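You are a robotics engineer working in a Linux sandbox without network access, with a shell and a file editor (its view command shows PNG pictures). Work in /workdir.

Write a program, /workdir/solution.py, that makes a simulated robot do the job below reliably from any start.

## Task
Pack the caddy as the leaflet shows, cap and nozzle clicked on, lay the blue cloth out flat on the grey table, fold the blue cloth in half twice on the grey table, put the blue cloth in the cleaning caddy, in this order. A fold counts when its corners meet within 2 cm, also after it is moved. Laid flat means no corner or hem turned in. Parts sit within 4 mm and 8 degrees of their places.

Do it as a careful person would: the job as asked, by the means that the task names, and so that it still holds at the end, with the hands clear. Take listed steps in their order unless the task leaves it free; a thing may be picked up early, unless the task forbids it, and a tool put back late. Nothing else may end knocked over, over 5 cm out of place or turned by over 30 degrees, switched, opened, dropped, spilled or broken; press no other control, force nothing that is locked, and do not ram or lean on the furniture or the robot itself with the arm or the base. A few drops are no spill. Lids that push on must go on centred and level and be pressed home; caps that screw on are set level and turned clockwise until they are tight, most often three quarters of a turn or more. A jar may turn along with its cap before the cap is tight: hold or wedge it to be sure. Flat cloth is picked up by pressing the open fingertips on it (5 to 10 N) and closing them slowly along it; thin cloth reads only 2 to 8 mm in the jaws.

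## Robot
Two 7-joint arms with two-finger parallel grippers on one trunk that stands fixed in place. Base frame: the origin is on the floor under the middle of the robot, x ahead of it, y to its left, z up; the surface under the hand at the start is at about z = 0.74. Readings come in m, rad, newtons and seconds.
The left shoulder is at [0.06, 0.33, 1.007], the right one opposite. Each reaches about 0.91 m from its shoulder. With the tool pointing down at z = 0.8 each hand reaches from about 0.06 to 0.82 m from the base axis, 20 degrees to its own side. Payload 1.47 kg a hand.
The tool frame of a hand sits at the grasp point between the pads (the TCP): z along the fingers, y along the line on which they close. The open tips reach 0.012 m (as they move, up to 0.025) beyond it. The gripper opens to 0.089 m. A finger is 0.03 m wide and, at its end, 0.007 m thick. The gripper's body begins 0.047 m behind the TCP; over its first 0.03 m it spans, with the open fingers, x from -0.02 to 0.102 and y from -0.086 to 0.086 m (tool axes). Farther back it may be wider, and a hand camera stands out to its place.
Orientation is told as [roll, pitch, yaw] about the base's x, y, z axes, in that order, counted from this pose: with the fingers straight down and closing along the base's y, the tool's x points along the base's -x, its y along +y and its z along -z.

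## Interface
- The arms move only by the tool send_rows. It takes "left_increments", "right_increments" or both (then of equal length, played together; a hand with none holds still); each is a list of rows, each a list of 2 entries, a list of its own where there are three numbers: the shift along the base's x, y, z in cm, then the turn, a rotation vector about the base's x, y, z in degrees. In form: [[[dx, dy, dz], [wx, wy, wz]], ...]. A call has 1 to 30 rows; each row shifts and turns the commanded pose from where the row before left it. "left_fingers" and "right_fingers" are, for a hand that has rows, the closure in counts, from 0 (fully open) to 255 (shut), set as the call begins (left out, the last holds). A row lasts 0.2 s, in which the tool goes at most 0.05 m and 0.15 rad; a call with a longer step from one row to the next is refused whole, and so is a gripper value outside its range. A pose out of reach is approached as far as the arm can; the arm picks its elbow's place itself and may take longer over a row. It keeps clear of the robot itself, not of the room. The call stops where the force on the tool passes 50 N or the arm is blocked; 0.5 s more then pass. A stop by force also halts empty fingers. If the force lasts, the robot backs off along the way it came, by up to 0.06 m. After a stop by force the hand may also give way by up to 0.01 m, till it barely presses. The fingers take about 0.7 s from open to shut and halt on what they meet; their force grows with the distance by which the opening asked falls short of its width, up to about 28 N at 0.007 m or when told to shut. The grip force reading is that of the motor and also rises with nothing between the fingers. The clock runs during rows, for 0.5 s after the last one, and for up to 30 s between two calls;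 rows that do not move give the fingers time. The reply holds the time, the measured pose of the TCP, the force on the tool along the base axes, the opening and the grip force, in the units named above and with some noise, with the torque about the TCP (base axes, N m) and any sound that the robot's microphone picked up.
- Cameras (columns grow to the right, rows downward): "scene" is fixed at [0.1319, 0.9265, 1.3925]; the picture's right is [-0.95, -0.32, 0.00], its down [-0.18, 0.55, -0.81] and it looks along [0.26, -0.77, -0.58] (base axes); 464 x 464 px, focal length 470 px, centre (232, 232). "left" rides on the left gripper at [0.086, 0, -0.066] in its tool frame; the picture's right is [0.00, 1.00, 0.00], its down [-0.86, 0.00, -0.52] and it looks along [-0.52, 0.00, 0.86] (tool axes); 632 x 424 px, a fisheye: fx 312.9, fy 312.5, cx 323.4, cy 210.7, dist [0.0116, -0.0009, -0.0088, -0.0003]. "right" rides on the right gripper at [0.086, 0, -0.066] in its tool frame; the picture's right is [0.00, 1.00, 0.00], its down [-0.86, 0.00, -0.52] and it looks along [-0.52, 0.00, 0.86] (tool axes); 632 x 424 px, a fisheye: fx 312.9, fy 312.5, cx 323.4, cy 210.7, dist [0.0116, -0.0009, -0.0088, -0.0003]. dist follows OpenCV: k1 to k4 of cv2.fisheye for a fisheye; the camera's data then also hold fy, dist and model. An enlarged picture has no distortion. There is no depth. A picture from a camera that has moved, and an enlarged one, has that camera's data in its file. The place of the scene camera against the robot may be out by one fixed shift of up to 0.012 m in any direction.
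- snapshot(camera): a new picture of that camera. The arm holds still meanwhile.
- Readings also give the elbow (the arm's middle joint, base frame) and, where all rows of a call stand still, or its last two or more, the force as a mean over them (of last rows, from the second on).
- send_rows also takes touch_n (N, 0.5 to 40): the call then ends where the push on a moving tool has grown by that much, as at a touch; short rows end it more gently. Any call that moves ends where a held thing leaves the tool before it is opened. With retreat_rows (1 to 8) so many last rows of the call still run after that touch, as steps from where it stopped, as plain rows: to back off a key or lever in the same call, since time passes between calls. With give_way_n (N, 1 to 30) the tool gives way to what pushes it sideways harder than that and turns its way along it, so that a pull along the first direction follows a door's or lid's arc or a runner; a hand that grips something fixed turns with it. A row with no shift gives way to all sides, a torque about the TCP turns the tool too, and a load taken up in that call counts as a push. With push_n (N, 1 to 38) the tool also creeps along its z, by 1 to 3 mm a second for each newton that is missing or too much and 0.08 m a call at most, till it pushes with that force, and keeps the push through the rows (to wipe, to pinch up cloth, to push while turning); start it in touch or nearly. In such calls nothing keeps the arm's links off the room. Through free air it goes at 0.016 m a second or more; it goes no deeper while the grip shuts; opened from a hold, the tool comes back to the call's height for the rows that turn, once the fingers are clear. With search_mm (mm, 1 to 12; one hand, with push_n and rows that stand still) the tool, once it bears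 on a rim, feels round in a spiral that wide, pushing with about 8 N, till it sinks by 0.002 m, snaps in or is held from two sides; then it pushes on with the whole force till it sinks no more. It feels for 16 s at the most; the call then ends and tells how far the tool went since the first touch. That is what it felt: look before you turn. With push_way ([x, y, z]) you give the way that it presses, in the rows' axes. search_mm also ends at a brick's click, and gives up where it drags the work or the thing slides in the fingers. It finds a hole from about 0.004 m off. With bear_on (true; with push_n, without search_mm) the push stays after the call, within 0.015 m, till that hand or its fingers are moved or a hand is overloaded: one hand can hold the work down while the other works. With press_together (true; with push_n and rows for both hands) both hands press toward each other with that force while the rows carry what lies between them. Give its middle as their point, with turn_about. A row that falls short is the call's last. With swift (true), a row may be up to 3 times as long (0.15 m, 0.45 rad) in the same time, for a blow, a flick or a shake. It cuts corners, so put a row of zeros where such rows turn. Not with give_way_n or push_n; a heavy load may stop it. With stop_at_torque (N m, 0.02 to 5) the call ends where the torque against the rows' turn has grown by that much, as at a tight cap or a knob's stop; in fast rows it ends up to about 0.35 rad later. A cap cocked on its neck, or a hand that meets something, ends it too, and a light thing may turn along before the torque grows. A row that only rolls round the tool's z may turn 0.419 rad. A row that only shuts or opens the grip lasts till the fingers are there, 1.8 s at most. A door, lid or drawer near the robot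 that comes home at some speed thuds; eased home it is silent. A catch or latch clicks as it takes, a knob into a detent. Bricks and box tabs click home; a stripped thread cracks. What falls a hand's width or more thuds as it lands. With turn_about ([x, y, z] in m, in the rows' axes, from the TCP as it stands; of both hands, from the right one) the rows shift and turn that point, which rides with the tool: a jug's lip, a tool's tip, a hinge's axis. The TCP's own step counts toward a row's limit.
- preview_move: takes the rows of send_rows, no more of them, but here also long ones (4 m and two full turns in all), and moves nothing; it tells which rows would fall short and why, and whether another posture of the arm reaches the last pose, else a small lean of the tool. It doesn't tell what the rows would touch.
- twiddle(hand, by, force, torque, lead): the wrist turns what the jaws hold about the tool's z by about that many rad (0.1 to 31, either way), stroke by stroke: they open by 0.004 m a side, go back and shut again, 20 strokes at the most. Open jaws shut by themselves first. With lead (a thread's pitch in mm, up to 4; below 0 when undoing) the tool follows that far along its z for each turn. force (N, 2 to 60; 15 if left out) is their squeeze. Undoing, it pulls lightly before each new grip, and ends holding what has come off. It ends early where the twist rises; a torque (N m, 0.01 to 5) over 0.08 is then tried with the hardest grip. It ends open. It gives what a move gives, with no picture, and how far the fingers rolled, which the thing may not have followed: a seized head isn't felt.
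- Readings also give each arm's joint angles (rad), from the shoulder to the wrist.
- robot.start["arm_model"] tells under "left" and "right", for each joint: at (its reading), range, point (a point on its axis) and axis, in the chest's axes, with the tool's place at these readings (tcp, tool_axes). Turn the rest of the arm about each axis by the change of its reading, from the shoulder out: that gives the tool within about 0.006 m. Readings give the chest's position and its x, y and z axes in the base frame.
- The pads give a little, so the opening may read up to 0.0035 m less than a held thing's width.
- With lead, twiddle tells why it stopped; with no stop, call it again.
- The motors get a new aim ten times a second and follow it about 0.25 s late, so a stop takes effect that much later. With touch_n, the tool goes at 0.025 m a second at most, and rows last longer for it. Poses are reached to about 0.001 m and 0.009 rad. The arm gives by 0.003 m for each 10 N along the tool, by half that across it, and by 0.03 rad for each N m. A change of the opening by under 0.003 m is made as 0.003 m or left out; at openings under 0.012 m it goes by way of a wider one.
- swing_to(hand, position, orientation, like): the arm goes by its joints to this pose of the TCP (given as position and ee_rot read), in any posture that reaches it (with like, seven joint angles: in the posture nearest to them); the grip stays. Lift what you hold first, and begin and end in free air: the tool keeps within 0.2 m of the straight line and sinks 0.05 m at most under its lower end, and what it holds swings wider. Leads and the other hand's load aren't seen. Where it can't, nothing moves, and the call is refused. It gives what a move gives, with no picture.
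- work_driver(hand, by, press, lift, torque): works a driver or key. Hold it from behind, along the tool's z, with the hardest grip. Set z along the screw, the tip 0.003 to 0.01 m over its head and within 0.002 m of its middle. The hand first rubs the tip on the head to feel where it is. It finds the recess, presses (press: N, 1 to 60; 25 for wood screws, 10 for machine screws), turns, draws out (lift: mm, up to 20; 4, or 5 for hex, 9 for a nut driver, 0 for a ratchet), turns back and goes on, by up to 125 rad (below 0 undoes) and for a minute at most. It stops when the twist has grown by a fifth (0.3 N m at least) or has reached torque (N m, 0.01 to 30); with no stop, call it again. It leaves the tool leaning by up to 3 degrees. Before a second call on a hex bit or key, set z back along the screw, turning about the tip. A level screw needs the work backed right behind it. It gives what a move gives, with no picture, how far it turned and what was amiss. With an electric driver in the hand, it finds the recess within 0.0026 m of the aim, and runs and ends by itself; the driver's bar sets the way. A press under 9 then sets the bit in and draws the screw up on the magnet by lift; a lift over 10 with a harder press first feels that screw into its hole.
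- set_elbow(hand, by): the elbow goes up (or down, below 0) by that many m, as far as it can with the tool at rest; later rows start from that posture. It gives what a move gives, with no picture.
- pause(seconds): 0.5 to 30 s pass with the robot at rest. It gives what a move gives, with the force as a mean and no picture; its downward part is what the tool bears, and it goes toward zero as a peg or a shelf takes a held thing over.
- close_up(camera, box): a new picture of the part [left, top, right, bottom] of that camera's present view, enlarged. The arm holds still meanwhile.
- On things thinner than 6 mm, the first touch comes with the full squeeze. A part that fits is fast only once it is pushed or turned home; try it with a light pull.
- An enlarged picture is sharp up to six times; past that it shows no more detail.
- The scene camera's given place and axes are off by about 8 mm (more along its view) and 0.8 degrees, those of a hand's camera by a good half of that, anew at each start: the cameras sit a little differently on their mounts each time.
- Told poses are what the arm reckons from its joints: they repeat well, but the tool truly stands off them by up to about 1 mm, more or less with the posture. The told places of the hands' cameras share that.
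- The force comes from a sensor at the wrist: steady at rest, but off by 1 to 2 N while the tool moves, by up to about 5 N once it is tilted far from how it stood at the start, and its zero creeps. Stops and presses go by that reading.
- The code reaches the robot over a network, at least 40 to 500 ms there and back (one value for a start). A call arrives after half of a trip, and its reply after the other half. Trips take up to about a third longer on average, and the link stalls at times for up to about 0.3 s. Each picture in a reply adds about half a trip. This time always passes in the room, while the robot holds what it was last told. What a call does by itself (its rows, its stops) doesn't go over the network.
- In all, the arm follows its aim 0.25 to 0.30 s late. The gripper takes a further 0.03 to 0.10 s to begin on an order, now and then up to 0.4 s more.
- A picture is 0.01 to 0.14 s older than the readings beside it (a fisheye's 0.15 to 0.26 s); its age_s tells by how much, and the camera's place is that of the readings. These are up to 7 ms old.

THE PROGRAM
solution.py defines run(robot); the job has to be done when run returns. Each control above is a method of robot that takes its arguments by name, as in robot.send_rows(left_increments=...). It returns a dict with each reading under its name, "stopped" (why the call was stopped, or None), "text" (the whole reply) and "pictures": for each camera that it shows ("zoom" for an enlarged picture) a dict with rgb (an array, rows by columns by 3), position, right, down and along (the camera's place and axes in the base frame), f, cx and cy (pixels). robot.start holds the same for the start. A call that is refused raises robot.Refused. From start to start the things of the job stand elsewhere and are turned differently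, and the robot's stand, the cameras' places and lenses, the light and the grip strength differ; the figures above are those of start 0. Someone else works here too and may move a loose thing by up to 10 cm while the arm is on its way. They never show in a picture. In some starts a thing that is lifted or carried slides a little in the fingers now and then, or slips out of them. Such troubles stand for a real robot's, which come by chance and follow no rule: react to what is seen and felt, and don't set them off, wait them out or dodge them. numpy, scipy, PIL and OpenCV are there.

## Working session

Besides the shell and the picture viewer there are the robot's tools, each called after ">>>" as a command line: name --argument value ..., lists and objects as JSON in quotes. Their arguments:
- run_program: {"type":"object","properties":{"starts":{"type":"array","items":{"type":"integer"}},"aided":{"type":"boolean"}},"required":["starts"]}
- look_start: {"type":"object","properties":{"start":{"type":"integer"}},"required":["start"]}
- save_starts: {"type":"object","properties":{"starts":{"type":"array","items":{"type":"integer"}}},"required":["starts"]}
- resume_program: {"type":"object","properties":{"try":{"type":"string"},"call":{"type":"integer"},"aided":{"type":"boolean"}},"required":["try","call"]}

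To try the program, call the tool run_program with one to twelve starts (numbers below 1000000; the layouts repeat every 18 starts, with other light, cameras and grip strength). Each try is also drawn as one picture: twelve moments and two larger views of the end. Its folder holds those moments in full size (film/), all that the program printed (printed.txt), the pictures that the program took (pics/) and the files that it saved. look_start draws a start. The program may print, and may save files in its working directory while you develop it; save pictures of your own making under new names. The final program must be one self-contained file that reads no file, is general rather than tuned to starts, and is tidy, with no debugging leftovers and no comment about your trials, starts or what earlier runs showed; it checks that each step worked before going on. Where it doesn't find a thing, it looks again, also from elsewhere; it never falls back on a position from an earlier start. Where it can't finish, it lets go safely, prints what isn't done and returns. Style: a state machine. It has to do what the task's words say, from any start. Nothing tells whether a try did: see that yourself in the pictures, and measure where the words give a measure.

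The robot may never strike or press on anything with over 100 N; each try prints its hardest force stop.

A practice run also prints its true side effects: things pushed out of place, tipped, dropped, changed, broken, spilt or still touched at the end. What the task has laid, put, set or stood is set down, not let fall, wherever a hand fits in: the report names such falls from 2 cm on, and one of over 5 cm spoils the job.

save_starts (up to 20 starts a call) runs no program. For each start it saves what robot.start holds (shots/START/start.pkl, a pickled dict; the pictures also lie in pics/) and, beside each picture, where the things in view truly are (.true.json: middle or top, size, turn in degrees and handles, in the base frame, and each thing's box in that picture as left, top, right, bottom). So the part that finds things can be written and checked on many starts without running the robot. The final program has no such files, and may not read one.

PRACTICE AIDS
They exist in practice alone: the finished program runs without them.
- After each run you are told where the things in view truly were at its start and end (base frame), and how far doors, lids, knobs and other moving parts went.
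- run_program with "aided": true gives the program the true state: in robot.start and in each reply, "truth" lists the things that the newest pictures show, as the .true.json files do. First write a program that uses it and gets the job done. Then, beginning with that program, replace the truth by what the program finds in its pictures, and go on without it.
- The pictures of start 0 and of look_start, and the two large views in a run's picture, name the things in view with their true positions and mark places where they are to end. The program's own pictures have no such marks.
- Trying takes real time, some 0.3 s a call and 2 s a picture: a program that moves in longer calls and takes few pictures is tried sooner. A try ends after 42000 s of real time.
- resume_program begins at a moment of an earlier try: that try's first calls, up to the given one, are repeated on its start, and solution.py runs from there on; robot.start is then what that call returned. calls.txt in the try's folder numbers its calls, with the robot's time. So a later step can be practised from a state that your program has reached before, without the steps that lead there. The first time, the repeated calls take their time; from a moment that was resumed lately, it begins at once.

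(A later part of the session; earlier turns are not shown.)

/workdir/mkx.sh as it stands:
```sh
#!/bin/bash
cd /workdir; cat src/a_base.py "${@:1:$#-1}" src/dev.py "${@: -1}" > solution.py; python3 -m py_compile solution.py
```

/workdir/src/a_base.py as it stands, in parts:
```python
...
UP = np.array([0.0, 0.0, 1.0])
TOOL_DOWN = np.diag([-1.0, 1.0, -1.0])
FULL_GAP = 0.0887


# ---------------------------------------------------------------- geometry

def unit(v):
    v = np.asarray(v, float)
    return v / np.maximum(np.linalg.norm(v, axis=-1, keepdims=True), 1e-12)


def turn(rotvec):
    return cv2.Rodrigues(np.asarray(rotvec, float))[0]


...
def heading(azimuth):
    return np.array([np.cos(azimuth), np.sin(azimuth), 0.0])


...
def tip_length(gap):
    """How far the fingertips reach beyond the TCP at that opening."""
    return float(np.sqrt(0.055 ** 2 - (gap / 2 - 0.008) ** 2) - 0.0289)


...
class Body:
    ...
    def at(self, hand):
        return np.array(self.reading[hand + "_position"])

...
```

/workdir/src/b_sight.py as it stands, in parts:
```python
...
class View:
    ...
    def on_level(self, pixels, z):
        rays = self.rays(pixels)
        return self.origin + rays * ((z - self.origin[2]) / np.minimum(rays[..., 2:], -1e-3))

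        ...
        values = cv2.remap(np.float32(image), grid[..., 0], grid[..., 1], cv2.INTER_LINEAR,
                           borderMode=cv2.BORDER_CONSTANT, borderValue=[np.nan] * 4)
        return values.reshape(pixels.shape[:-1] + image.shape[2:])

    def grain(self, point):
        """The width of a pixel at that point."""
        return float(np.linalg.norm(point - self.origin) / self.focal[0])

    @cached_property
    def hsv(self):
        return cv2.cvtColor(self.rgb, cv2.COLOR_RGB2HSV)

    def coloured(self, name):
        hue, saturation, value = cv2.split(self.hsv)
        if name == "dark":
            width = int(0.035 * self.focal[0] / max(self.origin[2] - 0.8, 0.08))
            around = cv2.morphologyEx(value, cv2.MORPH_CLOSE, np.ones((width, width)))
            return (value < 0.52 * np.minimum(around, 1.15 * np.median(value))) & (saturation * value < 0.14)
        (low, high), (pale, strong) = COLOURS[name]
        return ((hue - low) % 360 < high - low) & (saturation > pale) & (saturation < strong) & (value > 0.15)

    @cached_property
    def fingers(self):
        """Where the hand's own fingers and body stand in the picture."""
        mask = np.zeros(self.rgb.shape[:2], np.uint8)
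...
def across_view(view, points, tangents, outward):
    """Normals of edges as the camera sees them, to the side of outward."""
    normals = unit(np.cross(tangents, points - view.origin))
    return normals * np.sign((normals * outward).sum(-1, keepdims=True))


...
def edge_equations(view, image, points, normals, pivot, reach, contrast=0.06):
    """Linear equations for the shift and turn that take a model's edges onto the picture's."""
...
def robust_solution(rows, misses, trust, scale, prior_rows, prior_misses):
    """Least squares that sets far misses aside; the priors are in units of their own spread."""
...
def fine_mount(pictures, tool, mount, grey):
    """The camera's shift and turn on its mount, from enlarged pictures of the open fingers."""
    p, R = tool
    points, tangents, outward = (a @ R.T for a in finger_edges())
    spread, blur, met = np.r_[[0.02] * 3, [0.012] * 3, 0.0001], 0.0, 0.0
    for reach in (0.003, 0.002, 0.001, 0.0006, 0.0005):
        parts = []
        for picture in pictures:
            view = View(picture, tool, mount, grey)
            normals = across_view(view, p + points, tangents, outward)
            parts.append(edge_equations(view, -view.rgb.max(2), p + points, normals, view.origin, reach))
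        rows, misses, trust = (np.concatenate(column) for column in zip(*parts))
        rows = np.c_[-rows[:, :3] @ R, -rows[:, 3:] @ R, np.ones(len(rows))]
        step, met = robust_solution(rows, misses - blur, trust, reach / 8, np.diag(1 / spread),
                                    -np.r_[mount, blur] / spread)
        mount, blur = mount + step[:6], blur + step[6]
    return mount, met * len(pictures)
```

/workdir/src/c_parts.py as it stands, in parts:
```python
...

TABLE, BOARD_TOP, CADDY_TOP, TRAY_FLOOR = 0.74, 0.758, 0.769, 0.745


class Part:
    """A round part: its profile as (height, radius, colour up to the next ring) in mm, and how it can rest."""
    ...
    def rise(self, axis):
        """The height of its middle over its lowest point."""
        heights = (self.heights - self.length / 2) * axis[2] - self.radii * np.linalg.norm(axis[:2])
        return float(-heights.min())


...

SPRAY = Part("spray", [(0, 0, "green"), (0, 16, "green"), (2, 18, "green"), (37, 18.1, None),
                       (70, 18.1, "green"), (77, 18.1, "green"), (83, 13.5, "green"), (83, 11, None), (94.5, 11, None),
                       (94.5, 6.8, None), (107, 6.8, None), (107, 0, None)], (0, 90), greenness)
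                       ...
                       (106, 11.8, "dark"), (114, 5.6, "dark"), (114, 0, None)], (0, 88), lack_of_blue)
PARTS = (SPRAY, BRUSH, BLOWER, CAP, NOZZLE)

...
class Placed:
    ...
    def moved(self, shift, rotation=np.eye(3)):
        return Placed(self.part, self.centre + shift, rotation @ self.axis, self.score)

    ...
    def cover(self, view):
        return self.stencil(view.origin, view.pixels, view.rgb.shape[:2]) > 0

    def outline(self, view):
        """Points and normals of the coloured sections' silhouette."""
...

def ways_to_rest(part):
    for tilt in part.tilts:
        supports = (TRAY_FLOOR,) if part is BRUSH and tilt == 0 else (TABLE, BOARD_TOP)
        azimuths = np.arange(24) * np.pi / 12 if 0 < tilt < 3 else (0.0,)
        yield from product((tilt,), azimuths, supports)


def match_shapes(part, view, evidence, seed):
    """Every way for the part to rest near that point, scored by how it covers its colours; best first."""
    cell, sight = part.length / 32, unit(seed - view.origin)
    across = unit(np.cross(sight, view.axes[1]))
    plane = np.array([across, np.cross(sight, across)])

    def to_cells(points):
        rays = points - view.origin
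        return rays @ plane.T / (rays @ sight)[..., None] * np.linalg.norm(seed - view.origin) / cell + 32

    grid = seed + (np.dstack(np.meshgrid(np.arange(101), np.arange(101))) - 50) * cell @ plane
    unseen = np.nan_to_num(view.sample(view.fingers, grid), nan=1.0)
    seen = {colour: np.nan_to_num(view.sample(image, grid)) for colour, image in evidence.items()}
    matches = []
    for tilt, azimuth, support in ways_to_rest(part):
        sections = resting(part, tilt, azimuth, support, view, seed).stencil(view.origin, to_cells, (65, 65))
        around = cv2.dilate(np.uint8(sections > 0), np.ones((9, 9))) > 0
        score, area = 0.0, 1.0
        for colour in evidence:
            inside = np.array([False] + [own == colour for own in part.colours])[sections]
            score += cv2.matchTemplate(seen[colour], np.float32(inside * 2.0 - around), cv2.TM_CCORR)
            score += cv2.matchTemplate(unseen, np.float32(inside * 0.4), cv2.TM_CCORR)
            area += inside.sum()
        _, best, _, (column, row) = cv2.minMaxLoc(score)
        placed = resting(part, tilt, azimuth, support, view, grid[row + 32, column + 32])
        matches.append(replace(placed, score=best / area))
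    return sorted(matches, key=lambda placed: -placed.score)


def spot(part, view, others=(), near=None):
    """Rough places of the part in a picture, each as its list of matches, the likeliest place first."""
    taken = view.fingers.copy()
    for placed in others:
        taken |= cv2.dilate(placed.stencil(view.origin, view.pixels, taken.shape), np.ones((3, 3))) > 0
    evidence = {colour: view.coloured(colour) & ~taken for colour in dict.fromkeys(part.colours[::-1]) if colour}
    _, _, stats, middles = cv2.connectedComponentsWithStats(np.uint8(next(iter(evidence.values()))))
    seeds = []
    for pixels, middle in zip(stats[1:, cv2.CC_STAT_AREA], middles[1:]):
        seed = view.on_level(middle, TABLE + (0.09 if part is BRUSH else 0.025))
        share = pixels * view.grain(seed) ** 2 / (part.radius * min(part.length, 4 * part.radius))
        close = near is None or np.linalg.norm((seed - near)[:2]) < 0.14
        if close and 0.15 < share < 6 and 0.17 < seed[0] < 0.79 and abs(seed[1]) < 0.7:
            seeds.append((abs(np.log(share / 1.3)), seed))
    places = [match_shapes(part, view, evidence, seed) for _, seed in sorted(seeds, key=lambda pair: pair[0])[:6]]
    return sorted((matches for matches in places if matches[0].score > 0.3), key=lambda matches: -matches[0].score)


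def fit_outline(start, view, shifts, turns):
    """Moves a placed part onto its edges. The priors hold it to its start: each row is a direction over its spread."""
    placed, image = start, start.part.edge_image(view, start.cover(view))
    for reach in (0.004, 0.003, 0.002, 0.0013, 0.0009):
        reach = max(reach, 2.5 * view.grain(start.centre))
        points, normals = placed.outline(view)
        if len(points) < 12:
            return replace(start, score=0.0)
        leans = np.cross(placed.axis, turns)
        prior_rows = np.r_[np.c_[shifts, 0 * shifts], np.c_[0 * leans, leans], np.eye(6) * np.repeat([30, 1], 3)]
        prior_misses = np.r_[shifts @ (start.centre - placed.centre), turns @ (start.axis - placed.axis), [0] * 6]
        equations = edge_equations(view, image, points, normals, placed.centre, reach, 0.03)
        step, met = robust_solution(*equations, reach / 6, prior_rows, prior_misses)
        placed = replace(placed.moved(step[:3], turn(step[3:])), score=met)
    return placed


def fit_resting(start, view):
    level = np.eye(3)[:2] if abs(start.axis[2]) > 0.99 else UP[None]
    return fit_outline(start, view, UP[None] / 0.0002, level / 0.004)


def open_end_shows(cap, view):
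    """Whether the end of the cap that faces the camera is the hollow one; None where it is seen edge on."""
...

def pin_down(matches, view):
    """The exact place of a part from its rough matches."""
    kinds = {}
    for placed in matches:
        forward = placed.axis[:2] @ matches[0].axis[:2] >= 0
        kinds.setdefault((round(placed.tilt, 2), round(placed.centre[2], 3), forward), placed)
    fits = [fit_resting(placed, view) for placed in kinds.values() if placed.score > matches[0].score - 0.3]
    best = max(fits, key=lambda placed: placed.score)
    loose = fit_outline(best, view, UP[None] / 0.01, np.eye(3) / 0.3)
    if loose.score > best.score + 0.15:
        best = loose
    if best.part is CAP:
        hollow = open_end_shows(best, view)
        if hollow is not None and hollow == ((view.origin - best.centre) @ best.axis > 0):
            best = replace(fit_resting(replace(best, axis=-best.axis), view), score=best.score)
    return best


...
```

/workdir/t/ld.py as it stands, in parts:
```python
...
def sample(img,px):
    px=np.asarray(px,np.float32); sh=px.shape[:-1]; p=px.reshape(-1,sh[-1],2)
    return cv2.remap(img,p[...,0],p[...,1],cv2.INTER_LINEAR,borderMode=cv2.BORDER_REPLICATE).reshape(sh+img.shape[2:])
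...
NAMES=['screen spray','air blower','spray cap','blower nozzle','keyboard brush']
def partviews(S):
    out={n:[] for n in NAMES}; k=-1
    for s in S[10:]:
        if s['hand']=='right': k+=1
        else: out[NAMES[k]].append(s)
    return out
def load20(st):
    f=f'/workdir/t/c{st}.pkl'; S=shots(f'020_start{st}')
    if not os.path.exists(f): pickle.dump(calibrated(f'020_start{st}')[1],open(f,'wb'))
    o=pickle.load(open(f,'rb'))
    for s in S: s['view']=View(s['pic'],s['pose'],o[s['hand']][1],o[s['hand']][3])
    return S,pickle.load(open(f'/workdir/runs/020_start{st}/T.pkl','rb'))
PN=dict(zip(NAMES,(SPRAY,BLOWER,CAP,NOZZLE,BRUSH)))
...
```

```bash
cd /workdir; python3 - <<'EOF'
s=open('src/c_parts.py').read()
a=s.index('SPRAY = Part('); b=s.index('PARTS = (')
s=s[:a]+'''SPRAY = Part("spray", [(0, 0, "green"), (0, 16.3, "green"), (2, 18.3, "green"), (36, 18.3, None), (70, 18.3, "green"),
                       (77, 18.3, "green"), (83, 13.5, "green"), (83, 11, None), (94.5, 11, None), (94.5, 6.8, None),
                       (107, 6.8, None), (107, 0, None)], (0, 90), greenness)
BLOWER = Part("blower", [(0, 0, "red"), (0, 17.3, "red"), (2.5, 20.3, "red"), (28, 20.3, "red"), (40, 25.2, "red"),
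                         (60, 25.2, "red"), (66, 22.5, "red"), (82, 9.4, "red"), (85, 9.4, "red"), (85, 3.8, None),
                         (95, 3.8, None), (95, 0, None)], (0, 82.6), redness)
CAP = Part("cap", [(0, 0, "green"), (0, 13.85, "green"), (28.3, 13.85, "green"), (30, 12.4, "green"), (30, 0, None)],
           (0, 90, 180), greenness)
NOZZLE = Part("nozzle", [(0, 0, "dark"), (0, 7.15, "dark"), (15, 7.15, "dark"), (45.8, 2, "dark"), (45.8, 0, None)],
              (100, 0), blackness)
BRUSH = Part("brush", [(0, 0, None), (0, 8, None), (15, 8, "yellow"), (66, 8, None), (83, 8, "dark"),
                       (106, 11.8, "dark"), (114, 5.6, "dark"), (114, 0, None)], (0, 88), lack_of_blue)
'''+s[b:]
a=s.index('def ways_to_rest('); b=s.index('def match_shapes(')
s=s[:a]+'''def ways_to_rest(part, supports):
    for tilt in part.tilts:
        yield from product((tilt,), np.arange(24) * np.pi / 12 if 0 < tilt < 3 else (0.0,), supports)


'''+s[b:]
s=s.replace('def match_shapes(part, view, evidence, seed):','def match_shapes(part, view, evidence, seed, supports):')
s=s.replace('in ways_to_rest(part):','in ways_to_rest(part, supports):')
s=s.replace('''            score += cv2.matchTemplate(unseen, np.float32(inside * 0.4), cv2.TM_CCORR)''','''            score += cv2.matchTemplate(unseen, np.float32(inside * 0.25), cv2.TM_CCORR)''')
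a=s.index('def spot(part'); b=s.index('def fit_outline(')
s=s[:a]+'''def spot(part, view, room, near=None):
    """Rough places of the part in a picture, each as its list of matches, the likeliest place first."""
    taken = view.fingers | room.hides(view, but=(part,)) | ~view.on_table
    evidence = {colour: view.coloured(colour) & ~taken for colour in dict.fromkeys(part.colours[::-1]) if colour}
    width = max(1, int(0.25 * part.radius / view.grain(view.on_level(view.size / 2, TABLE))))
    solid = cv2.morphologyEx(np.uint8(next(iter(evidence.values()))), cv2.MORPH_OPEN, np.ones((width, width)))
    _, _, stats, middles = cv2.connectedComponentsWithStats(solid)
    seeds = []
    for pixels, middle in zip(stats[1:, cv2.CC_STAT_AREA], middles[1:]):
        for height in (0.02, 0.1) if part is BRUSH else (0.02,):
            seed = view.on_level(middle, TABLE + height)
            share = pixels * view.grain(seed) ** 2 / (part.radius * min(part.length, 4 * part.radius))
            if 0.15 < share < 6 and (near is None or np.linalg.norm((seed - near)[:2]) < 0.14):
                seeds.append((abs(np.log(share / 1.3)), seed))
    seeds = [seed for _, seed in sorted(seeds, key=lambda pair: pair[0])[:8]]
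    places = [match_shapes(part, view, evidence, seed, room.supports(seed, 0.05)) for seed in seeds]
    places = [[placed for placed in matches if room.bears(placed, 0.012)] for matches in places]
    return sorted((found for found in places if found and found[0].score > 0.3), key=lambda found: -found[0].score)


def settle(placed, view):
    """Slides and turns a roughly placed part to where most of its outline meets some edge."""
    points, normals = placed.outline(view)
    if len(points) < 12:
        return placed
    image, every = placed.part.edge_image(view, placed.cover(view)), len(points) // 45 + 1
    step = max(view.grain(placed.centre), placed.part.length / 100)
    shifts = step * np.array([(x, y, 0) for x, y in product(range(-9, 10), repeat=2)])
    best = (0.0, placed)
    for yaw in np.radians(range(-14, 15, 2)) if abs(placed.axis[2]) < 0.9 else (0.0,):
        R = turn(yaw * UP)
        tried = placed.centre + (points[::every] - placed.centre) @ R.T + shifts[:, None]
        across = 0.8 * step * normals[::every] @ R.T
        fall = np.nan_to_num(view.sample(image, tried - across) - view.sample(image, tried + across))
        scores = np.sqrt(np.clip(np.maximum(fall, -0.5 * fall), 0, 0.15)).mean(1)
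        if scores.max() > best[0]:
            best = (scores.max(), placed.moved(shifts[scores.argmax()], R))
    return best[1]


'''+s[b:]
s=s.replace('def fit_outline(start, view, shifts, turns):','def fit_outline(start, view, shifts, turns, farthest=0.004):')
s=s.replace('''    for reach in (0.004, 0.003, 0.002, 0.0013, 0.0009):
        reach = max(reach, 2.5''','''    for reach in np.geomspace(farthest, 0.0009, 5 if farthest > 0.002 else 3):
        reach = max(reach, 2.5''')
s=s.replace('''def fit_resting(start, view):
    level = np.eye(3)[:2] if abs(start.axis[2]) > 0.99 else UP[None]
    return fit_outline(start, view, UP[None] / 0.0002, level / 0.004)''','''def fit_resting(start, view):
    level = np.eye(3)[:2] if abs(start.axis[2]) > 0.99 else UP[None]
    return fit_outline(settle(start, view), view, UP[None] / 0.0002, level / 0.004, start.part.length / 40)''')
a=s.index('def pin_down(')
s=s[:a]+'''def pin_down(matches, view, room):
    """The exact place of a part from its rough matches."""
    kinds = {}
    for placed in matches:
        forward = placed.axis[:2] @ matches[0].axis[:2] >= 0
        kinds.setdefault((round(placed.tilt, 2), round(placed.centre[2], 3), forward), placed)
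    fits = [fit_resting(placed, view) for placed in kinds.values() if placed.score > matches[0].score - 0.35]
    best = max(fits, key=lambda placed: placed.score + 0.3 * room.bears(placed, 0.003))
    if best.score < 0.45:
        loose = fit_outline(best, view, UP[None] / 0.01, np.eye(3) / 0.3)
        best = loose if loose.score > best.score + 0.2 else best
    if best.part is CAP:
        hollow = open_end_shows(best, view)
        if hollow is not None and hollow == ((view.origin - best.centre) @ best.axis > 0):
            best = replace(fit_resting(replace(best, axis=-best.axis), view), score=best.score)
    return best


# ---------------------------------------------------------------- the caddy and the board

class Slab:
    """A flat wooden thing, in its own frame: its outline, its pockets, its round holes and its pegs."""

    def __init__(self, top, colour, outline, pockets=(), holes=(), pegs=()):
        self.top, self.colour, self.outline = top, colour, self.corners(*outline)
        self.pockets, self.holes, self.pegs = [self.corners(*pocket) for pocket in pockets], holes, pegs
        points, outward = [], []
        for corners, way in [(self.outline, 1)] + [(pocket, -1) for pocket in self.pockets]:
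            for a, b in zip(corners, np.roll(corners, -1, 0)):
                shares = np.linspace(0.05, 0.95, int(np.linalg.norm(b - a) / 0.012) + 4)
                points += list(a + shares[:, None] * (b - a))
                outward += [way * unit(np.cross(b - a, UP))] * len(shares)
        for x, y, radius in holes if pockets else ():
            points += list([x, y, 0] + radius * SPOKES)
            outward += list(-SPOKES)
        self.edge_points, self.edge_outward = np.array(points), np.array(outward)

    @staticmethod
    def corners(left, near, right, far):
        return np.array([[left, near, 0], [right, near, 0], [right, far, 0], [left, far, 0]])


SPOKES = np.array([heading(a) for a in np.arange(20) * np.pi / 10])
HOLES = {SPRAY: (-0.085, 0.118, 0.0195), BRUSH: (0.0, 0.118, 0.0091), BLOWER: (0.085, 0.118, 0.0215)}
CADDY = Slab(CADDY_TOP, "tan", (-0.123, -0.155, 0.123, 0.155), [(-0.118, -0.15, 0.118, 0.078)], HOLES.values())
BOARD = Slab(BOARD_TOP, "wood", (-0.04, -0.16, 0.04, 0.16), holes=[(0, 0, 0.009)], pegs=[(0, 0.06), (0, -0.06)])


@dataclass
class Laid:
    """A slab on the table, by the middle of its top and its turn, and how well the picture bore that out."""
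    slab: Slab
    centre: np.ndarray
    yaw: float
    score: float = 1.0

    def place(self, own):
        return self.centre + np.asarray(own, float) @ turn(self.yaw * UP).T

    def own(self, point):
        return (np.asarray(point, float) - self.centre) @ turn(self.yaw * UP)


def wood_image(view):
    return view.rgb @ np.float32([0.8, 0.4, -0.5])


def spot_slab(slab, view):
    """A slab's rough place: its edges are tried at every turn round the patch that best fills its outline."""
    cell = 0.004
    grid = np.dstack([*np.meshgrid(np.arange(0.0, 1.0, cell), np.arange(-0.95, 0.75, cell)), np.zeros((425, 250))])
    grid += slab.top * UP
    wood = np.nan_to_num(view.sample(view.coloured(slab.colour) & view.on_table & ~view.fingers, grid))
    filled = 0.0
    for yaw in np.arange(18) * np.pi / 18:
        corners = Laid(slab, np.zeros(3), yaw).place(slab.outline)[:, :2] / cell + 55
        inside = cv2.fillConvexPoly(np.zeros((111, 111), np.float32), np.int32(corners), 1)
        filled = np.maximum(filled, cv2.filter2D(wood, -1, 2 * inside - cv2.dilate(inside, np.ones((13, 13)))))
    seed = grid[np.unravel_index(filled.argmax(), filled.shape)]
    image = view.sample(wood_image(view), grid)
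    slopes = [np.clip(np.nan_to_num(cv2.Sobel(image, cv2.CV_32F, *order)), -0.8, 0.8) for order in ((1, 0), (0, 1))]
    shifts = np.array(list(product(range(-11, 12), repeat=2)))
    best = Laid(slab, seed, 0.0, 0.0)
    for yaw in np.arange(180) * np.pi / 90:
        cells = np.rint((Laid(slab, seed, yaw).place(slab.edge_points) - grid[0, 0])[:, :2] / cell).astype(int)
        columns, rows = np.clip(cells + shifts[:, None], 0, np.array(image.shape[::-1]) - 1).transpose(2, 0, 1)
        normals = slab.edge_outward @ turn(yaw * UP).T
        scores = -(slopes[0][rows, columns] * normals[:, 0] + slopes[1][rows, columns] * normals[:, 1]).mean(1)
        if scores.max() > best.score:
            best = Laid(slab, seed + np.r_[shifts[scores.argmax()] * cell, 0], yaw, scores.max())
    return best


def fit_slab(laid, view, hidden):
    """Moves a slab onto its edges; the score is the share of those in view that are met."""
    slab, image = laid.slab, wood_image(view)
    for reach in (0.005, 0.004, 0.0025, 0.0015, 0.001):
        reach = max(reach, 2 * view.grain(laid.centre))
        shown = view.sample(hidden | view.fingers, laid.place(slab.edge_points)) < 0.5
        if shown.sum() < 12:
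            return replace(laid, score=0.0)
        points, outward = laid.place(slab.edge_points[shown]), slab.edge_outward[shown] @ turn(laid.yaw * UP).T
        normals = across_view(view, points, np.cross(UP, outward), outward)
        rows, misses, trust = edge_equations(view, image, points, normals, laid.centre, reach, 0.03)
        spread = np.array([0.01, 0.01, 0.0003, 0.05])
        step, met = robust_solution(rows[:, [0, 1, 2, 5]], misses, trust, reach / 5, np.diag(1 / spread),
                                    np.array([0, 0, slab.top - laid.centre[2], 0]) / spread)
        laid = Laid(slab, laid.centre + step[:3], laid.yaw + step[3], met)
    return laid
'''
s=s.replace('''TABLE, BOARD_TOP, CADDY_TOP, TRAY_FLOOR = 0.74, 0.758, 0.769, 0.745


''','')
open('src/c_parts.py','w').write(s)
s=open('src/a_base.py').read()
s=s.replace('''FULL_GAP = 0.0887
''','''FULL_GAP = 0.0887
TABLE, BOARD_TOP, CADDY_TOP, HOLE_FLOOR = 0.74, 0.758, 0.769, 0.745
NEAR_EDGE, FAR_EDGE = 0.2, 0.78
''')
open('src/a_base.py','w').write(s)
s=open('src/b_sight.py').read()
s=s.replace('''    @cached_property
    def fingers(self):''','''    @cached_property
    def on_table(self):
        """Where the picture looks at the part of the table that the job is done on."""
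        coarse = np.dstack(np.meshgrid(*(np.arange(1.5, length, 4) for length in self.size)))
        x, y, _ = cv2.split(cv2.resize(np.float32(self.on_level(coarse, TABLE + 0.012)), tuple(self.size)))
        return (x > NEAR_EDGE - 0.01) & (x < FAR_EDGE) & (np.abs(y) < 0.72)

    @cached_property
    def fingers(self):''')
s=s.replace('np.r_[[0.02] * 3, [0.012] * 3, 0.0001]','np.r_[[0.02] * 3, [0.007] * 3, 0.0001]')
open('src/b_sight.py','w').write(s)
EOF
cat > src/d_room.py <<'EOF'


# ---------------------------------------------------------------- what stands in the way

CELL = 0.0025
GRID = np.dstack([*np.meshgrid(np.arange(440) * CELL - 0.1, np.arange(760) * CELL - 1.0), np.full((760, 440), TABLE)])


def to_cells(points):
    return (np.asarray(points)[..., :2] - GRID[0, 0, :2]) / CELL


def look_up(image, points):
    cells = np.clip(np.rint(to_cells(points)), 0, np.array(image.shape[::-1]) - 1).astype(int)
    return image[cells[..., 1], cells[..., 0]]


def paint(image, points, value):
    cv2.fillConvexPoly(image, cv2.convexHull(np.int32(16 * to_cells(points).reshape(-1, 2))), float(value), shift=4)
    return image


def widened(image, margin):
    width = 2 * round(margin / CELL) + 1
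    shape = cv2.MORPH_ELLIPSE if width < 20 else cv2.MORPH_RECT
    return cv2.dilate(image, cv2.getStructuringElement(shape, (width, width)) if width > 3 else np.ones((3, 3)))


class Room:
    """What stands on the table, as far as it has been seen, and how high it reaches."""

    def __init__(self, shoulders):
        self.slabs, self.parts = {}, {}
        self.cloth, self.cloth_top = np.zeros(GRID.shape[:2], bool), TABLE + 0.075
        x, y = GRID[..., 0], GRID[..., 1]
        leaflet = np.clip(1.4 * (x - 0.74), 0, 0.3) * (y < 0.27)
        basket, desk = 0.1 * ((x > 0.69) & (y < -0.2)), 0.2 * ((x > 0.6) & (y < -0.7))
        robot = 0.33 * ((x < 0.03) & (np.abs(y) < 0.4))
        self.fixed = np.float32(TABLE + np.max([leaflet, basket, desk, robot], axis=0))
        for shoulder in shoulders:
            paint(self.fixed, shoulder + 0.07 * SPOKES, 1.07)

    def floors(self):
        """The height of the table and of the wooden things on it."""
        image = np.full(GRID.shape[:2], TABLE, np.float32)
        for slab, laid in self.slabs.items():
            paint(image, laid.place(slab.outline), slab.top)
            for hollow in slab.pockets + [[x, y, 0] + radius * SPOKES for x, y, radius in slab.holes]:
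                paint(image, laid.place(hollow), HOLE_FLOOR)
        return image

    def supports(self, point, radius):
        """The heights that a part near that point may rest at."""
        around = point + radius * np.linspace(0, 1, 7)[:, None, None] * SPOKES
        heights = {round(float(height), 3) for height in np.unique(look_up(self.floors(), around))}
        return sorted(heights | (set(np.arange(TABLE + 0.01, self.cloth_top, 0.02)) if self.on_cloth(point) else set()))

    def on_cloth(self, point):
        return look_up(self.cloth, point + 0.03 * SPOKES).mean() > 0.45

    def bears(self, placed, within):
        """Whether there is something at the right height under the part's weight."""
        foot = placed.centre[2] - placed.part.rise(placed.axis)
        weight = placed.at(placed.part.length * (0.35 if placed.part is NOZZLE else 0.5))
        return self.on_cloth(weight) or bool((np.abs(np.array(self.supports(weight, within)) - foot) < 0.003).any())

    def heights(self, but=()):
        image = np.maximum(self.floors(), self.fixed)
        image[self.cloth] = np.maximum(image[self.cloth], self.cloth_top)
        for slab, laid in self.slabs.items():
            for x, y in slab.pegs:
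                paint(image, laid.place([x, y, 0] + 0.004 * SPOKES), slab.top + 0.009)
        for rings in (placed.rings() for part, placed in self.parts.items() if part not in but):
            for pair in zip(rings, rings[1:]):
                image = np.maximum(image, paint(np.zeros_like(image), np.array(pair), np.max(pair, axis=(0, 1))[2]))
        return image

    def hides(self, view, but=()):
        """Where the known parts stand in a picture."""
        covers = [placed.cover(view) for part, placed in self.parts.items() if part not in but]
        width = 2 * round(0.002 / view.grain(view.on_level(view.size / 2, TABLE))) + 1
        return cv2.dilate(np.uint8(np.any(covers + [0 * view.fingers], axis=0)), np.ones((width, width))) > 0

    def see_cloth(self, view):
        level = GRID + 0.015 * UP
        shown = view.sample(view.fingers, level) < 0.5
        blue = np.uint8(view.sample(view.coloured("blue") & view.on_table, level) > 0.5)
        self.cloth[shown] = cv2.morphologyEx(blue, cv2.MORPH_OPEN, np.ones((3, 3)))[shown] > 0


def box_points(xs, ys, zs, spacing):
    return np.array(list(product(*(np.linspace(a, b, int(abs(b - a) / spacing) + 2) for a, b in (xs, ys, zs)))))


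def hand_shape(narrow, wide):
    """Points on the fingers and on the rest of the hand, in the tool frame, over a range of openings."""
    tip, inner, outer = tip_length(narrow), narrow / 2, wide / 2
    fingers = box_points((-0.015, 0.015), (inner, outer + 0.0075), (tip - 0.04, tip), 0.009)
    rest = np.r_[box_points((-0.02, 0.02), (outer, outer + 0.042), (-0.075, tip - 0.046), 0.02),
                 box_points((-0.02, 0.102), (0.0, 0.025), (-0.09, -0.047), 0.024),
                 box_points((-0.038, 0.038), (0.0, 0.05), (-0.15, -0.08), 0.026),
                 box_points((-0.042, 0.042), (0.0, 0.04), (-0.29, -0.17), 0.03)]
    return tuple(np.r_[points, points * [1, -1, 1]] for points in (fingers, rest))


class Obstacles:
    """Heights round the table, widened by several margins, and how far a hand keeps above them."""

    def __init__(self, heights):
        self.maps = {margin: widened(heights, margin) for margin in (0.0025, 0.008, 0.02, 0.045)}

    def above(self, points, margin):
        return (points[..., 2] - look_up(self.maps[margin], points)).min(-1)

    def clearance(self, p, R, points, margin):
        """For each pose, the least height over the obstacles of points that ride with the tool."""
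        return self.above(p[:, None] + points @ R.transpose(0, 2, 1), margin)

    def arm_clearance(self, arm, q):
        joints = arm.forward(np.nan_to_num(q))[2]
        links = np.concatenate([np.linspace(joints[:, a], joints[:, 5], 4, axis=1) for a in (3, 6)], axis=1)
        return self.above(links, 0.045) - 0.055
EOF
cat > t/tp.py <<'EOF'
exec(open('/workdir/t/ld.py').read())
sts=[int(a) for a in sys.argv[2:]] or (1,2,4,5,6,8,9,10,11,12,14,16)
SH=np.array([[.06,.33,1],[.06,-.33,1]])
def room_of(S):
    r=Room(SH)
    for slab,vs in((BOARD,(S[0],S[2])),(CADDY,(S[1],S[3]))):
        r.slabs[slab]=max((fit_slab(spot_slab(slab,s['view']),s['view'],s['view'].fingers) for s in vs),key=lambda l:l.score)
    for s in S[:4]: r.see_cloth(s['view'])
    return r
for st in sts:
    S,T=load20(st); t0=time.time(); room=room_of(S)
    if sys.argv[1]=='slab':
        l=room.slabs[BOARD]; c=room.slabs[CADDY]; t=T['cleaning caddy']
        print(st,'%.1fs'%(time.time()-t0),'board %.2f'%l.score,np.round(1000*(l.centre-T['keyboard brush']['centre'])[:2],1),round(np.degrees(l.yaw)),'caddy %.2f'%c.score,np.round(1000*(c.centre-t['centre'])[:2],1),round((np.degrees(c.yaw)-t['yaw']+180)%360-180,1))
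    if sys.argv[1]=='close':
      line=''
      for n,vs in partviews(S).items():
        line+=' |'+PN[n].name[:3]
        for s in vs:
            v=s['view']; c=np.array(T[n]['centre']); room.parts={}
            if n=='spray cap' : room.parts={SPRAY:keep} if keep else {}
            pl=spot(PN[n],v,room,near=c)
            if n=='screen spray': keep=None
            if not pl: line+=' NONE'; continue
            p=max((pin_down(m,v,room) for m in pl[:2]),key=lambda p:p.score); d=1000*(p.centre-c); bad=np.abs(d).max()>2.5 or abs(np.degrees(p.tilt)-T[n]['tilt'])>4 or p.score<.5
            if n=='screen spray': keep=p
            line+=' %.2f/%.1f'%(p.score,np.abs(d).max())+('!!%s t%d'%(np.round(d),np.degrees(p.tilt)) if bad else '')
      print(st,'%.0fs'%(time.time()-t0),line)
    if sys.argv[1]=='survey':
      for s in (S[0],S[2]):
        t0=time.time(); v=s['view']; room.parts={}; line=''
        for n in [NAMES[i] for i in(0,1,4,2,3)]:
            pl=spot(PN[n],v,room); c=np.array(T[n]['centre'])
            if pl and pl[0][0].score>.45: room.parts[PN[n]]=pl[0][0]
            line+=' |%s '%PN[n].name[:3]+' '.join('%.2f:%d'%(m[0].score,1000*np.linalg.norm((m[0].centre-c)[:2])) for m in pl[:2])
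        print(st,'%.1fs'%(time.time()-t0),line)
EOF
rm t/c*.pkl; python3 t/tp.py slab; python3 t/tp.py survey
```

```text
1 2.6s board 0.82 [-0.8  0.3] 273 caddy 0.99 [-2.3  2.4] -0.1
2 2.5s board 0.90 [2.3 3.5] 98 caddy 1.00 [0.  1.4] -0.2
4 2.5s board 0.84 [ -32.6 -800.1] 61 caddy 0.99 [0.7 1.5] 0.4
5 2.5s board 0.84 [-1.7  2.5] 274 caddy 0.94 [1.3 0.1] -0.4
6 2.6s board 0.85 [1.4 1.4] 103 caddy 1.00 [0.3 0.6] 0.2
8 2.5s board 0.93 [0. 0.] 74 caddy 1.00 [2.7 1.3] 0.3
9 2.5s board 0.91 [1.3 1.1] 107 caddy 0.97 [0.7 0.8] 0.4
10 2.5s board 0.89 [1.  0.4] 252 caddy 0.99 [ 1.2 -0.6] -0.4
11 2.5s board 1.00 [-0.6  0.4] 99 caddy 1.00 [-0.4  0.5] -0.2
12 2.5s board 0.95 [2.5 1. ] 80 caddy 0.95 [0.7 2.7] 0.4
14 2.4s board 0.88 [ 0.7 -0.1] 82 caddy 1.00 [0.  0.9] -0.5
16 2.4s board 0.93 [0.8 0.6] 265 caddy 0.88 [0.2 1.6] -0.4
1 2.2s  |spr 0.79:2 0.73:3 |blo 0.88:11 |bru 0.49:3 |cap 0.50:1 |noz 0.74:0 0.53:257
1 2.3s  |spr 0.73:0 0.46:261 |blo 0.90:7 |bru  |cap 0.83:10 |noz 0.52:884 0.49:823
2 2.0s  |spr 0.55:4 0.40:243 |blo 0.87:5 |bru 0.58:4 0.46:5 |cap 0.72:4 |noz 0.63:1 0.50:532
2 2.0s  |spr 0.46:3 |blo 0.86:7 |bru 0.45:9 0.45:3 |cap  |noz 0.65:838 0.59:184
4 1.7s  |spr 0.57:5 0.42:216 |blo 0.87:2 |bru 0.57:1 0.55:5 |cap 0.62:0 |noz 0.76:0 0.55:276
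4 1.9s  |spr 0.49:15 |blo 0.89:3 |bru 0.38:368 0.37:371 |cap  |noz 0.60:809 0.58:729
5 2.2s  |spr 0.76:4 0.74:3 |blo 0.85:2 |bru 0.48:2 |cap 0.83:7 |noz 0.50:2 0.41:345
5 1.9s  |spr 0.76:2 0.67:3 |blo 0.85:4 |bru  |cap  |noz 0.48:820 0.45:342
6 2.1s  |spr 0.65:12 0.55:4 |blo 0.87:1 |bru 0.43:2 0.40:1 |cap 0.91:1 |noz 0.55:7 0.42:37
6 2.6s  |spr 0.44:3 0.38:179 |blo 0.89:2 |bru 0.48:3 0.30:807 |cap 0.54:6 0.42:229 |noz 0.62:1 0.56:764
8 2.8s  |spr 0.42:3 0.35:145 |blo 0.86:2 |bru 0.51:2 0.43:2 |cap 0.92:0 0.33:136 |noz 0.60:0 0.40:345
8 3.0s  |spr 0.35:51 |blo 0.90:1 |bru 0.57:2 0.49:3 |cap 0.39:148 |noz 0.55:871 0.45:733
9 2.2s  |spr 0.49:2 0.47:123 |blo 0.86:1 |bru 0.45:0 0.34:50 |cap 0.91:0 |noz 0.77:5 0.50:578
9 2.3s  |spr 0.49:132 0.43:1 |blo 0.87:1 |bru 0.30:9 |cap 0.52:149 |noz 0.76:13 0.65:989
10 2.0s  |spr 0.79:1 0.73:1 |blo 0.89:0 |bru 0.49:0 0.43:5 |cap 0.85:2 |noz 0.66:7 0.53:107
10 2.4s  |spr 0.45:165 |blo 0.89:1 |bru 0.59:2 0.55:2 |cap 0.35:146 |noz 0.71:2 0.54:825
11 2.2s  |spr 0.75:2 0.68:8 |blo 0.87:1 |bru 0.53:1 0.53:4 |cap 0.87:1 |noz 0.50:2 0.33:221
11 2.0s  |spr 0.76:2 0.72:3 |blo 0.86:0 |bru 0.36:85 0.33:94 |cap 0.76:2 |noz 0.65:207 0.48:9
12 2.5s  |spr 0.83:2 0.74:2 |blo 0.38:20 |bru 0.44:1 0.36:94 |cap 0.91:16 |noz 0.78:4 0.46:270
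12 2.8s  |spr 0.73:3 0.60:49 |blo 0.89:4 |bru 0.57:3 0.56:4 |cap 0.88:11 |noz 0.79:9 0.63:815
14 2.8s  |spr 0.84:2 0.80:1 |blo 0.88:7 |bru 0.44:3 |cap 0.89:0 |noz 0.68:0 0.55:149
14 2.4s  |spr 0.79:1 0.73:4 |blo 0.83:0 |bru  |cap 0.90:0 |noz 0.62:2 0.52:923
16 2.2s  |spr 0.46:0 0.36:184 |blo 0.89:1 |bru 0.59:0 0.52:2 |cap 0.75:6 |noz 0.66:3 0.47:626
16 2.7s  |spr 0.41:0 0.38:216 |blo 0.34:22 |bru 0.55:3 0.51:2 |cap 0.48:14 0.45:184 |noz 0.64:786 0.60:784
```

```bash
cd /workdir; python3 - <<'EOF'
s=open('src/c_parts.py').read()
s=s.replace('room.hides(view, but=(part,))','room.hides(view, but=part)')
s=s.replace('def spot_slab(slab, view):','def spot_slab(slab, view, room):')
s=s.replace('''& view.on_table & ~view.fingers, grid))
''','''& view.on_table & ~view.fingers, grid))
    for laid in (laid for known, laid in room.slabs.items() if known is not slab):
        wood[(np.abs(laid.own(grid)) < laid.slab.outline[2] + 0.01)[..., :2].all(-1)] = 0
''')
open('src/c_parts.py','w').write(s)
s=open('src/d_room.py').read()
s=s.replace('self.slabs, self.parts = {}, {}','self.slabs, self.parts, self.packed = {}, {}, set()')
s=s.replace('''    def hides(self, view, but=()):
        """Where the known parts stand in a picture."""
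        covers = [placed.cover(view) for part, placed in self.parts.items() if part not in but]''','''    def hides(self, view, but=None):
        """Where the packed parts stand in a picture."""
        covers = [self.parts[part].cover(view) for part in self.packed if part is not but]''')
open('src/d_room.py','w').write(s)
s=open('t/tp.py').read()
s=s.replace("((BOARD,(S[0],S[2])),(CADDY,(S[1],S[3])))","((CADDY,(S[1],S[3])),(BOARD,(S[0],S[2])))").replace("spot_slab(slab,s['view'])","spot_slab(slab,s['view'],r)")
s=s.replace("room.parts={}\n            if n=='spray cap' : room.parts={SPRAY:keep} if keep else {}","room.parts={}\n            if n=='spray cap' : room.parts={SPRAY:keep} if keep else {}\n            room.packed=set(room.parts)")
open('t/tp.py','w').write(s)
EOF
python3 t/tp.py close
```

```text
1 7s  |spr 0.88/1.3 0.83/0.7 |blo 0.95/0.5 0.84/0.5 |cap 0.99/1.1 1.00/1.0 |noz 0.91/0.9 0.96/0.2 |bru 0.52/0.4 0.46/0.6!![-1. -0.  0.] t0
2 6s  |spr 0.76/0.8 1.00/0.9 |blo 1.00/0.6 1.00/0.5 |cap 0.63/0.6 1.00/0.7 |noz 0.96/1.4 0.84/1.1 |bru 0.52/1.0 0.74/3.7!![-1.  0.  4.] t0
4 7s  |spr 0.83/0.8 0.98/1.2 |blo 0.88/1.3 0.92/0.6 |cap 0.95/1.1 1.00/1.3 |noz 0.71/1.4 0.89/1.7 |bru 0.51/0.2 0.46/0.7!![-0.  1.  0.] t0
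5 7s  |spr 0.79/1.2 0.79/0.9 |blo 0.95/1.8 0.83/1.0 |cap 1.00/1.3 1.00/1.0 |noz 0.38/36.6!![-14.  37.  -0.] t99 0.95/1.6 |bru 0.57/1.0 0.66/3.7!![-1.  2.  4.] t1
6 7s  |spr 0.83/0.5 0.59/0.5 |blo 0.90/0.8 0.87/0.3 |cap 0.94/0.2 0.94/0.2 |noz 0.88/0.2 0.91/0.1 |bru 0.58/0.6 0.45/0.3!![-0.  0.  0.] t0
8 6s  |spr 0.78/1.3 1.00/1.0 |blo 0.95/1.0 0.98/0.9 |cap 0.73/1.4 1.00/1.9 |noz 0.43/72.9!![-73. -23. -18.] t100 0.81/2.0 |bru 0.53/0.2 0.46/0.7!![ 0. -1.  0.] t0
9 7s  |spr 0.80/1.1 1.00/1.1 |blo 0.95/1.1 0.86/1.1 |cap 0.97/0.5 1.00/0.7 |noz 0.79/8.0!![-3. -2. -8.] t99 0.79/8.1!![ 1. -0. -8.] t99 |bru 0.46/0.8!![1. 1. 0.] t0 0.46/0.9!![1. 1. 0.] t0
10 7s  |spr 0.81/0.3 0.86/0.3 |blo 0.90/0.5 0.90/0.5 |cap 0.84/0.5 1.00/0.3 |noz 0.95/0.6 0.95/0.2 |bru 0.55/0.8 0.74/4.4!![-0.  1.  4.] t1
11 6s  |spr 0.79/1.0 0.82/1.6 |blo 1.00/1.1 1.00/0.8 |cap 0.95/1.3 1.00/0.8 |noz 0.98/1.0 0.96/0.6 |bru 0.49/0.5!![ 1. -0.  0.] t0 0.66/4.2!![ 1. -2.  4.] t1
12 7s  |spr 0.87/0.7 0.91/0.7 |blo 0.98/0.7 1.00/1.0 |cap 1.00/1.0 1.00/0.6 |noz 0.72/0.6 0.43/16.2!![-16.   9.  -0.] t99 |bru 0.57/1.4 0.71/4.2!![0. 1. 4.] t1
14 8s  |spr 0.84/0.4 0.86/1.1 |blo 0.98/0.5 0.73/0.9 |cap 0.99/1.4 0.99/0.9 |noz 0.91/0.7 0.91/1.1 |bru 0.46/0.8!![ 1. -0.  0.] t0 0.69/4.1!![0. 2. 4.] t1
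16 7s  |spr 0.80/0.6 1.00/0.5 |blo 0.99/0.4 1.00/1.1 |cap 1.00/0.6 1.00/0.8 |noz 0.97/0.3 0.91/1.6 |bru 0.59/0.5 0.69/4.6!![-0.  1.  5.] t0
```

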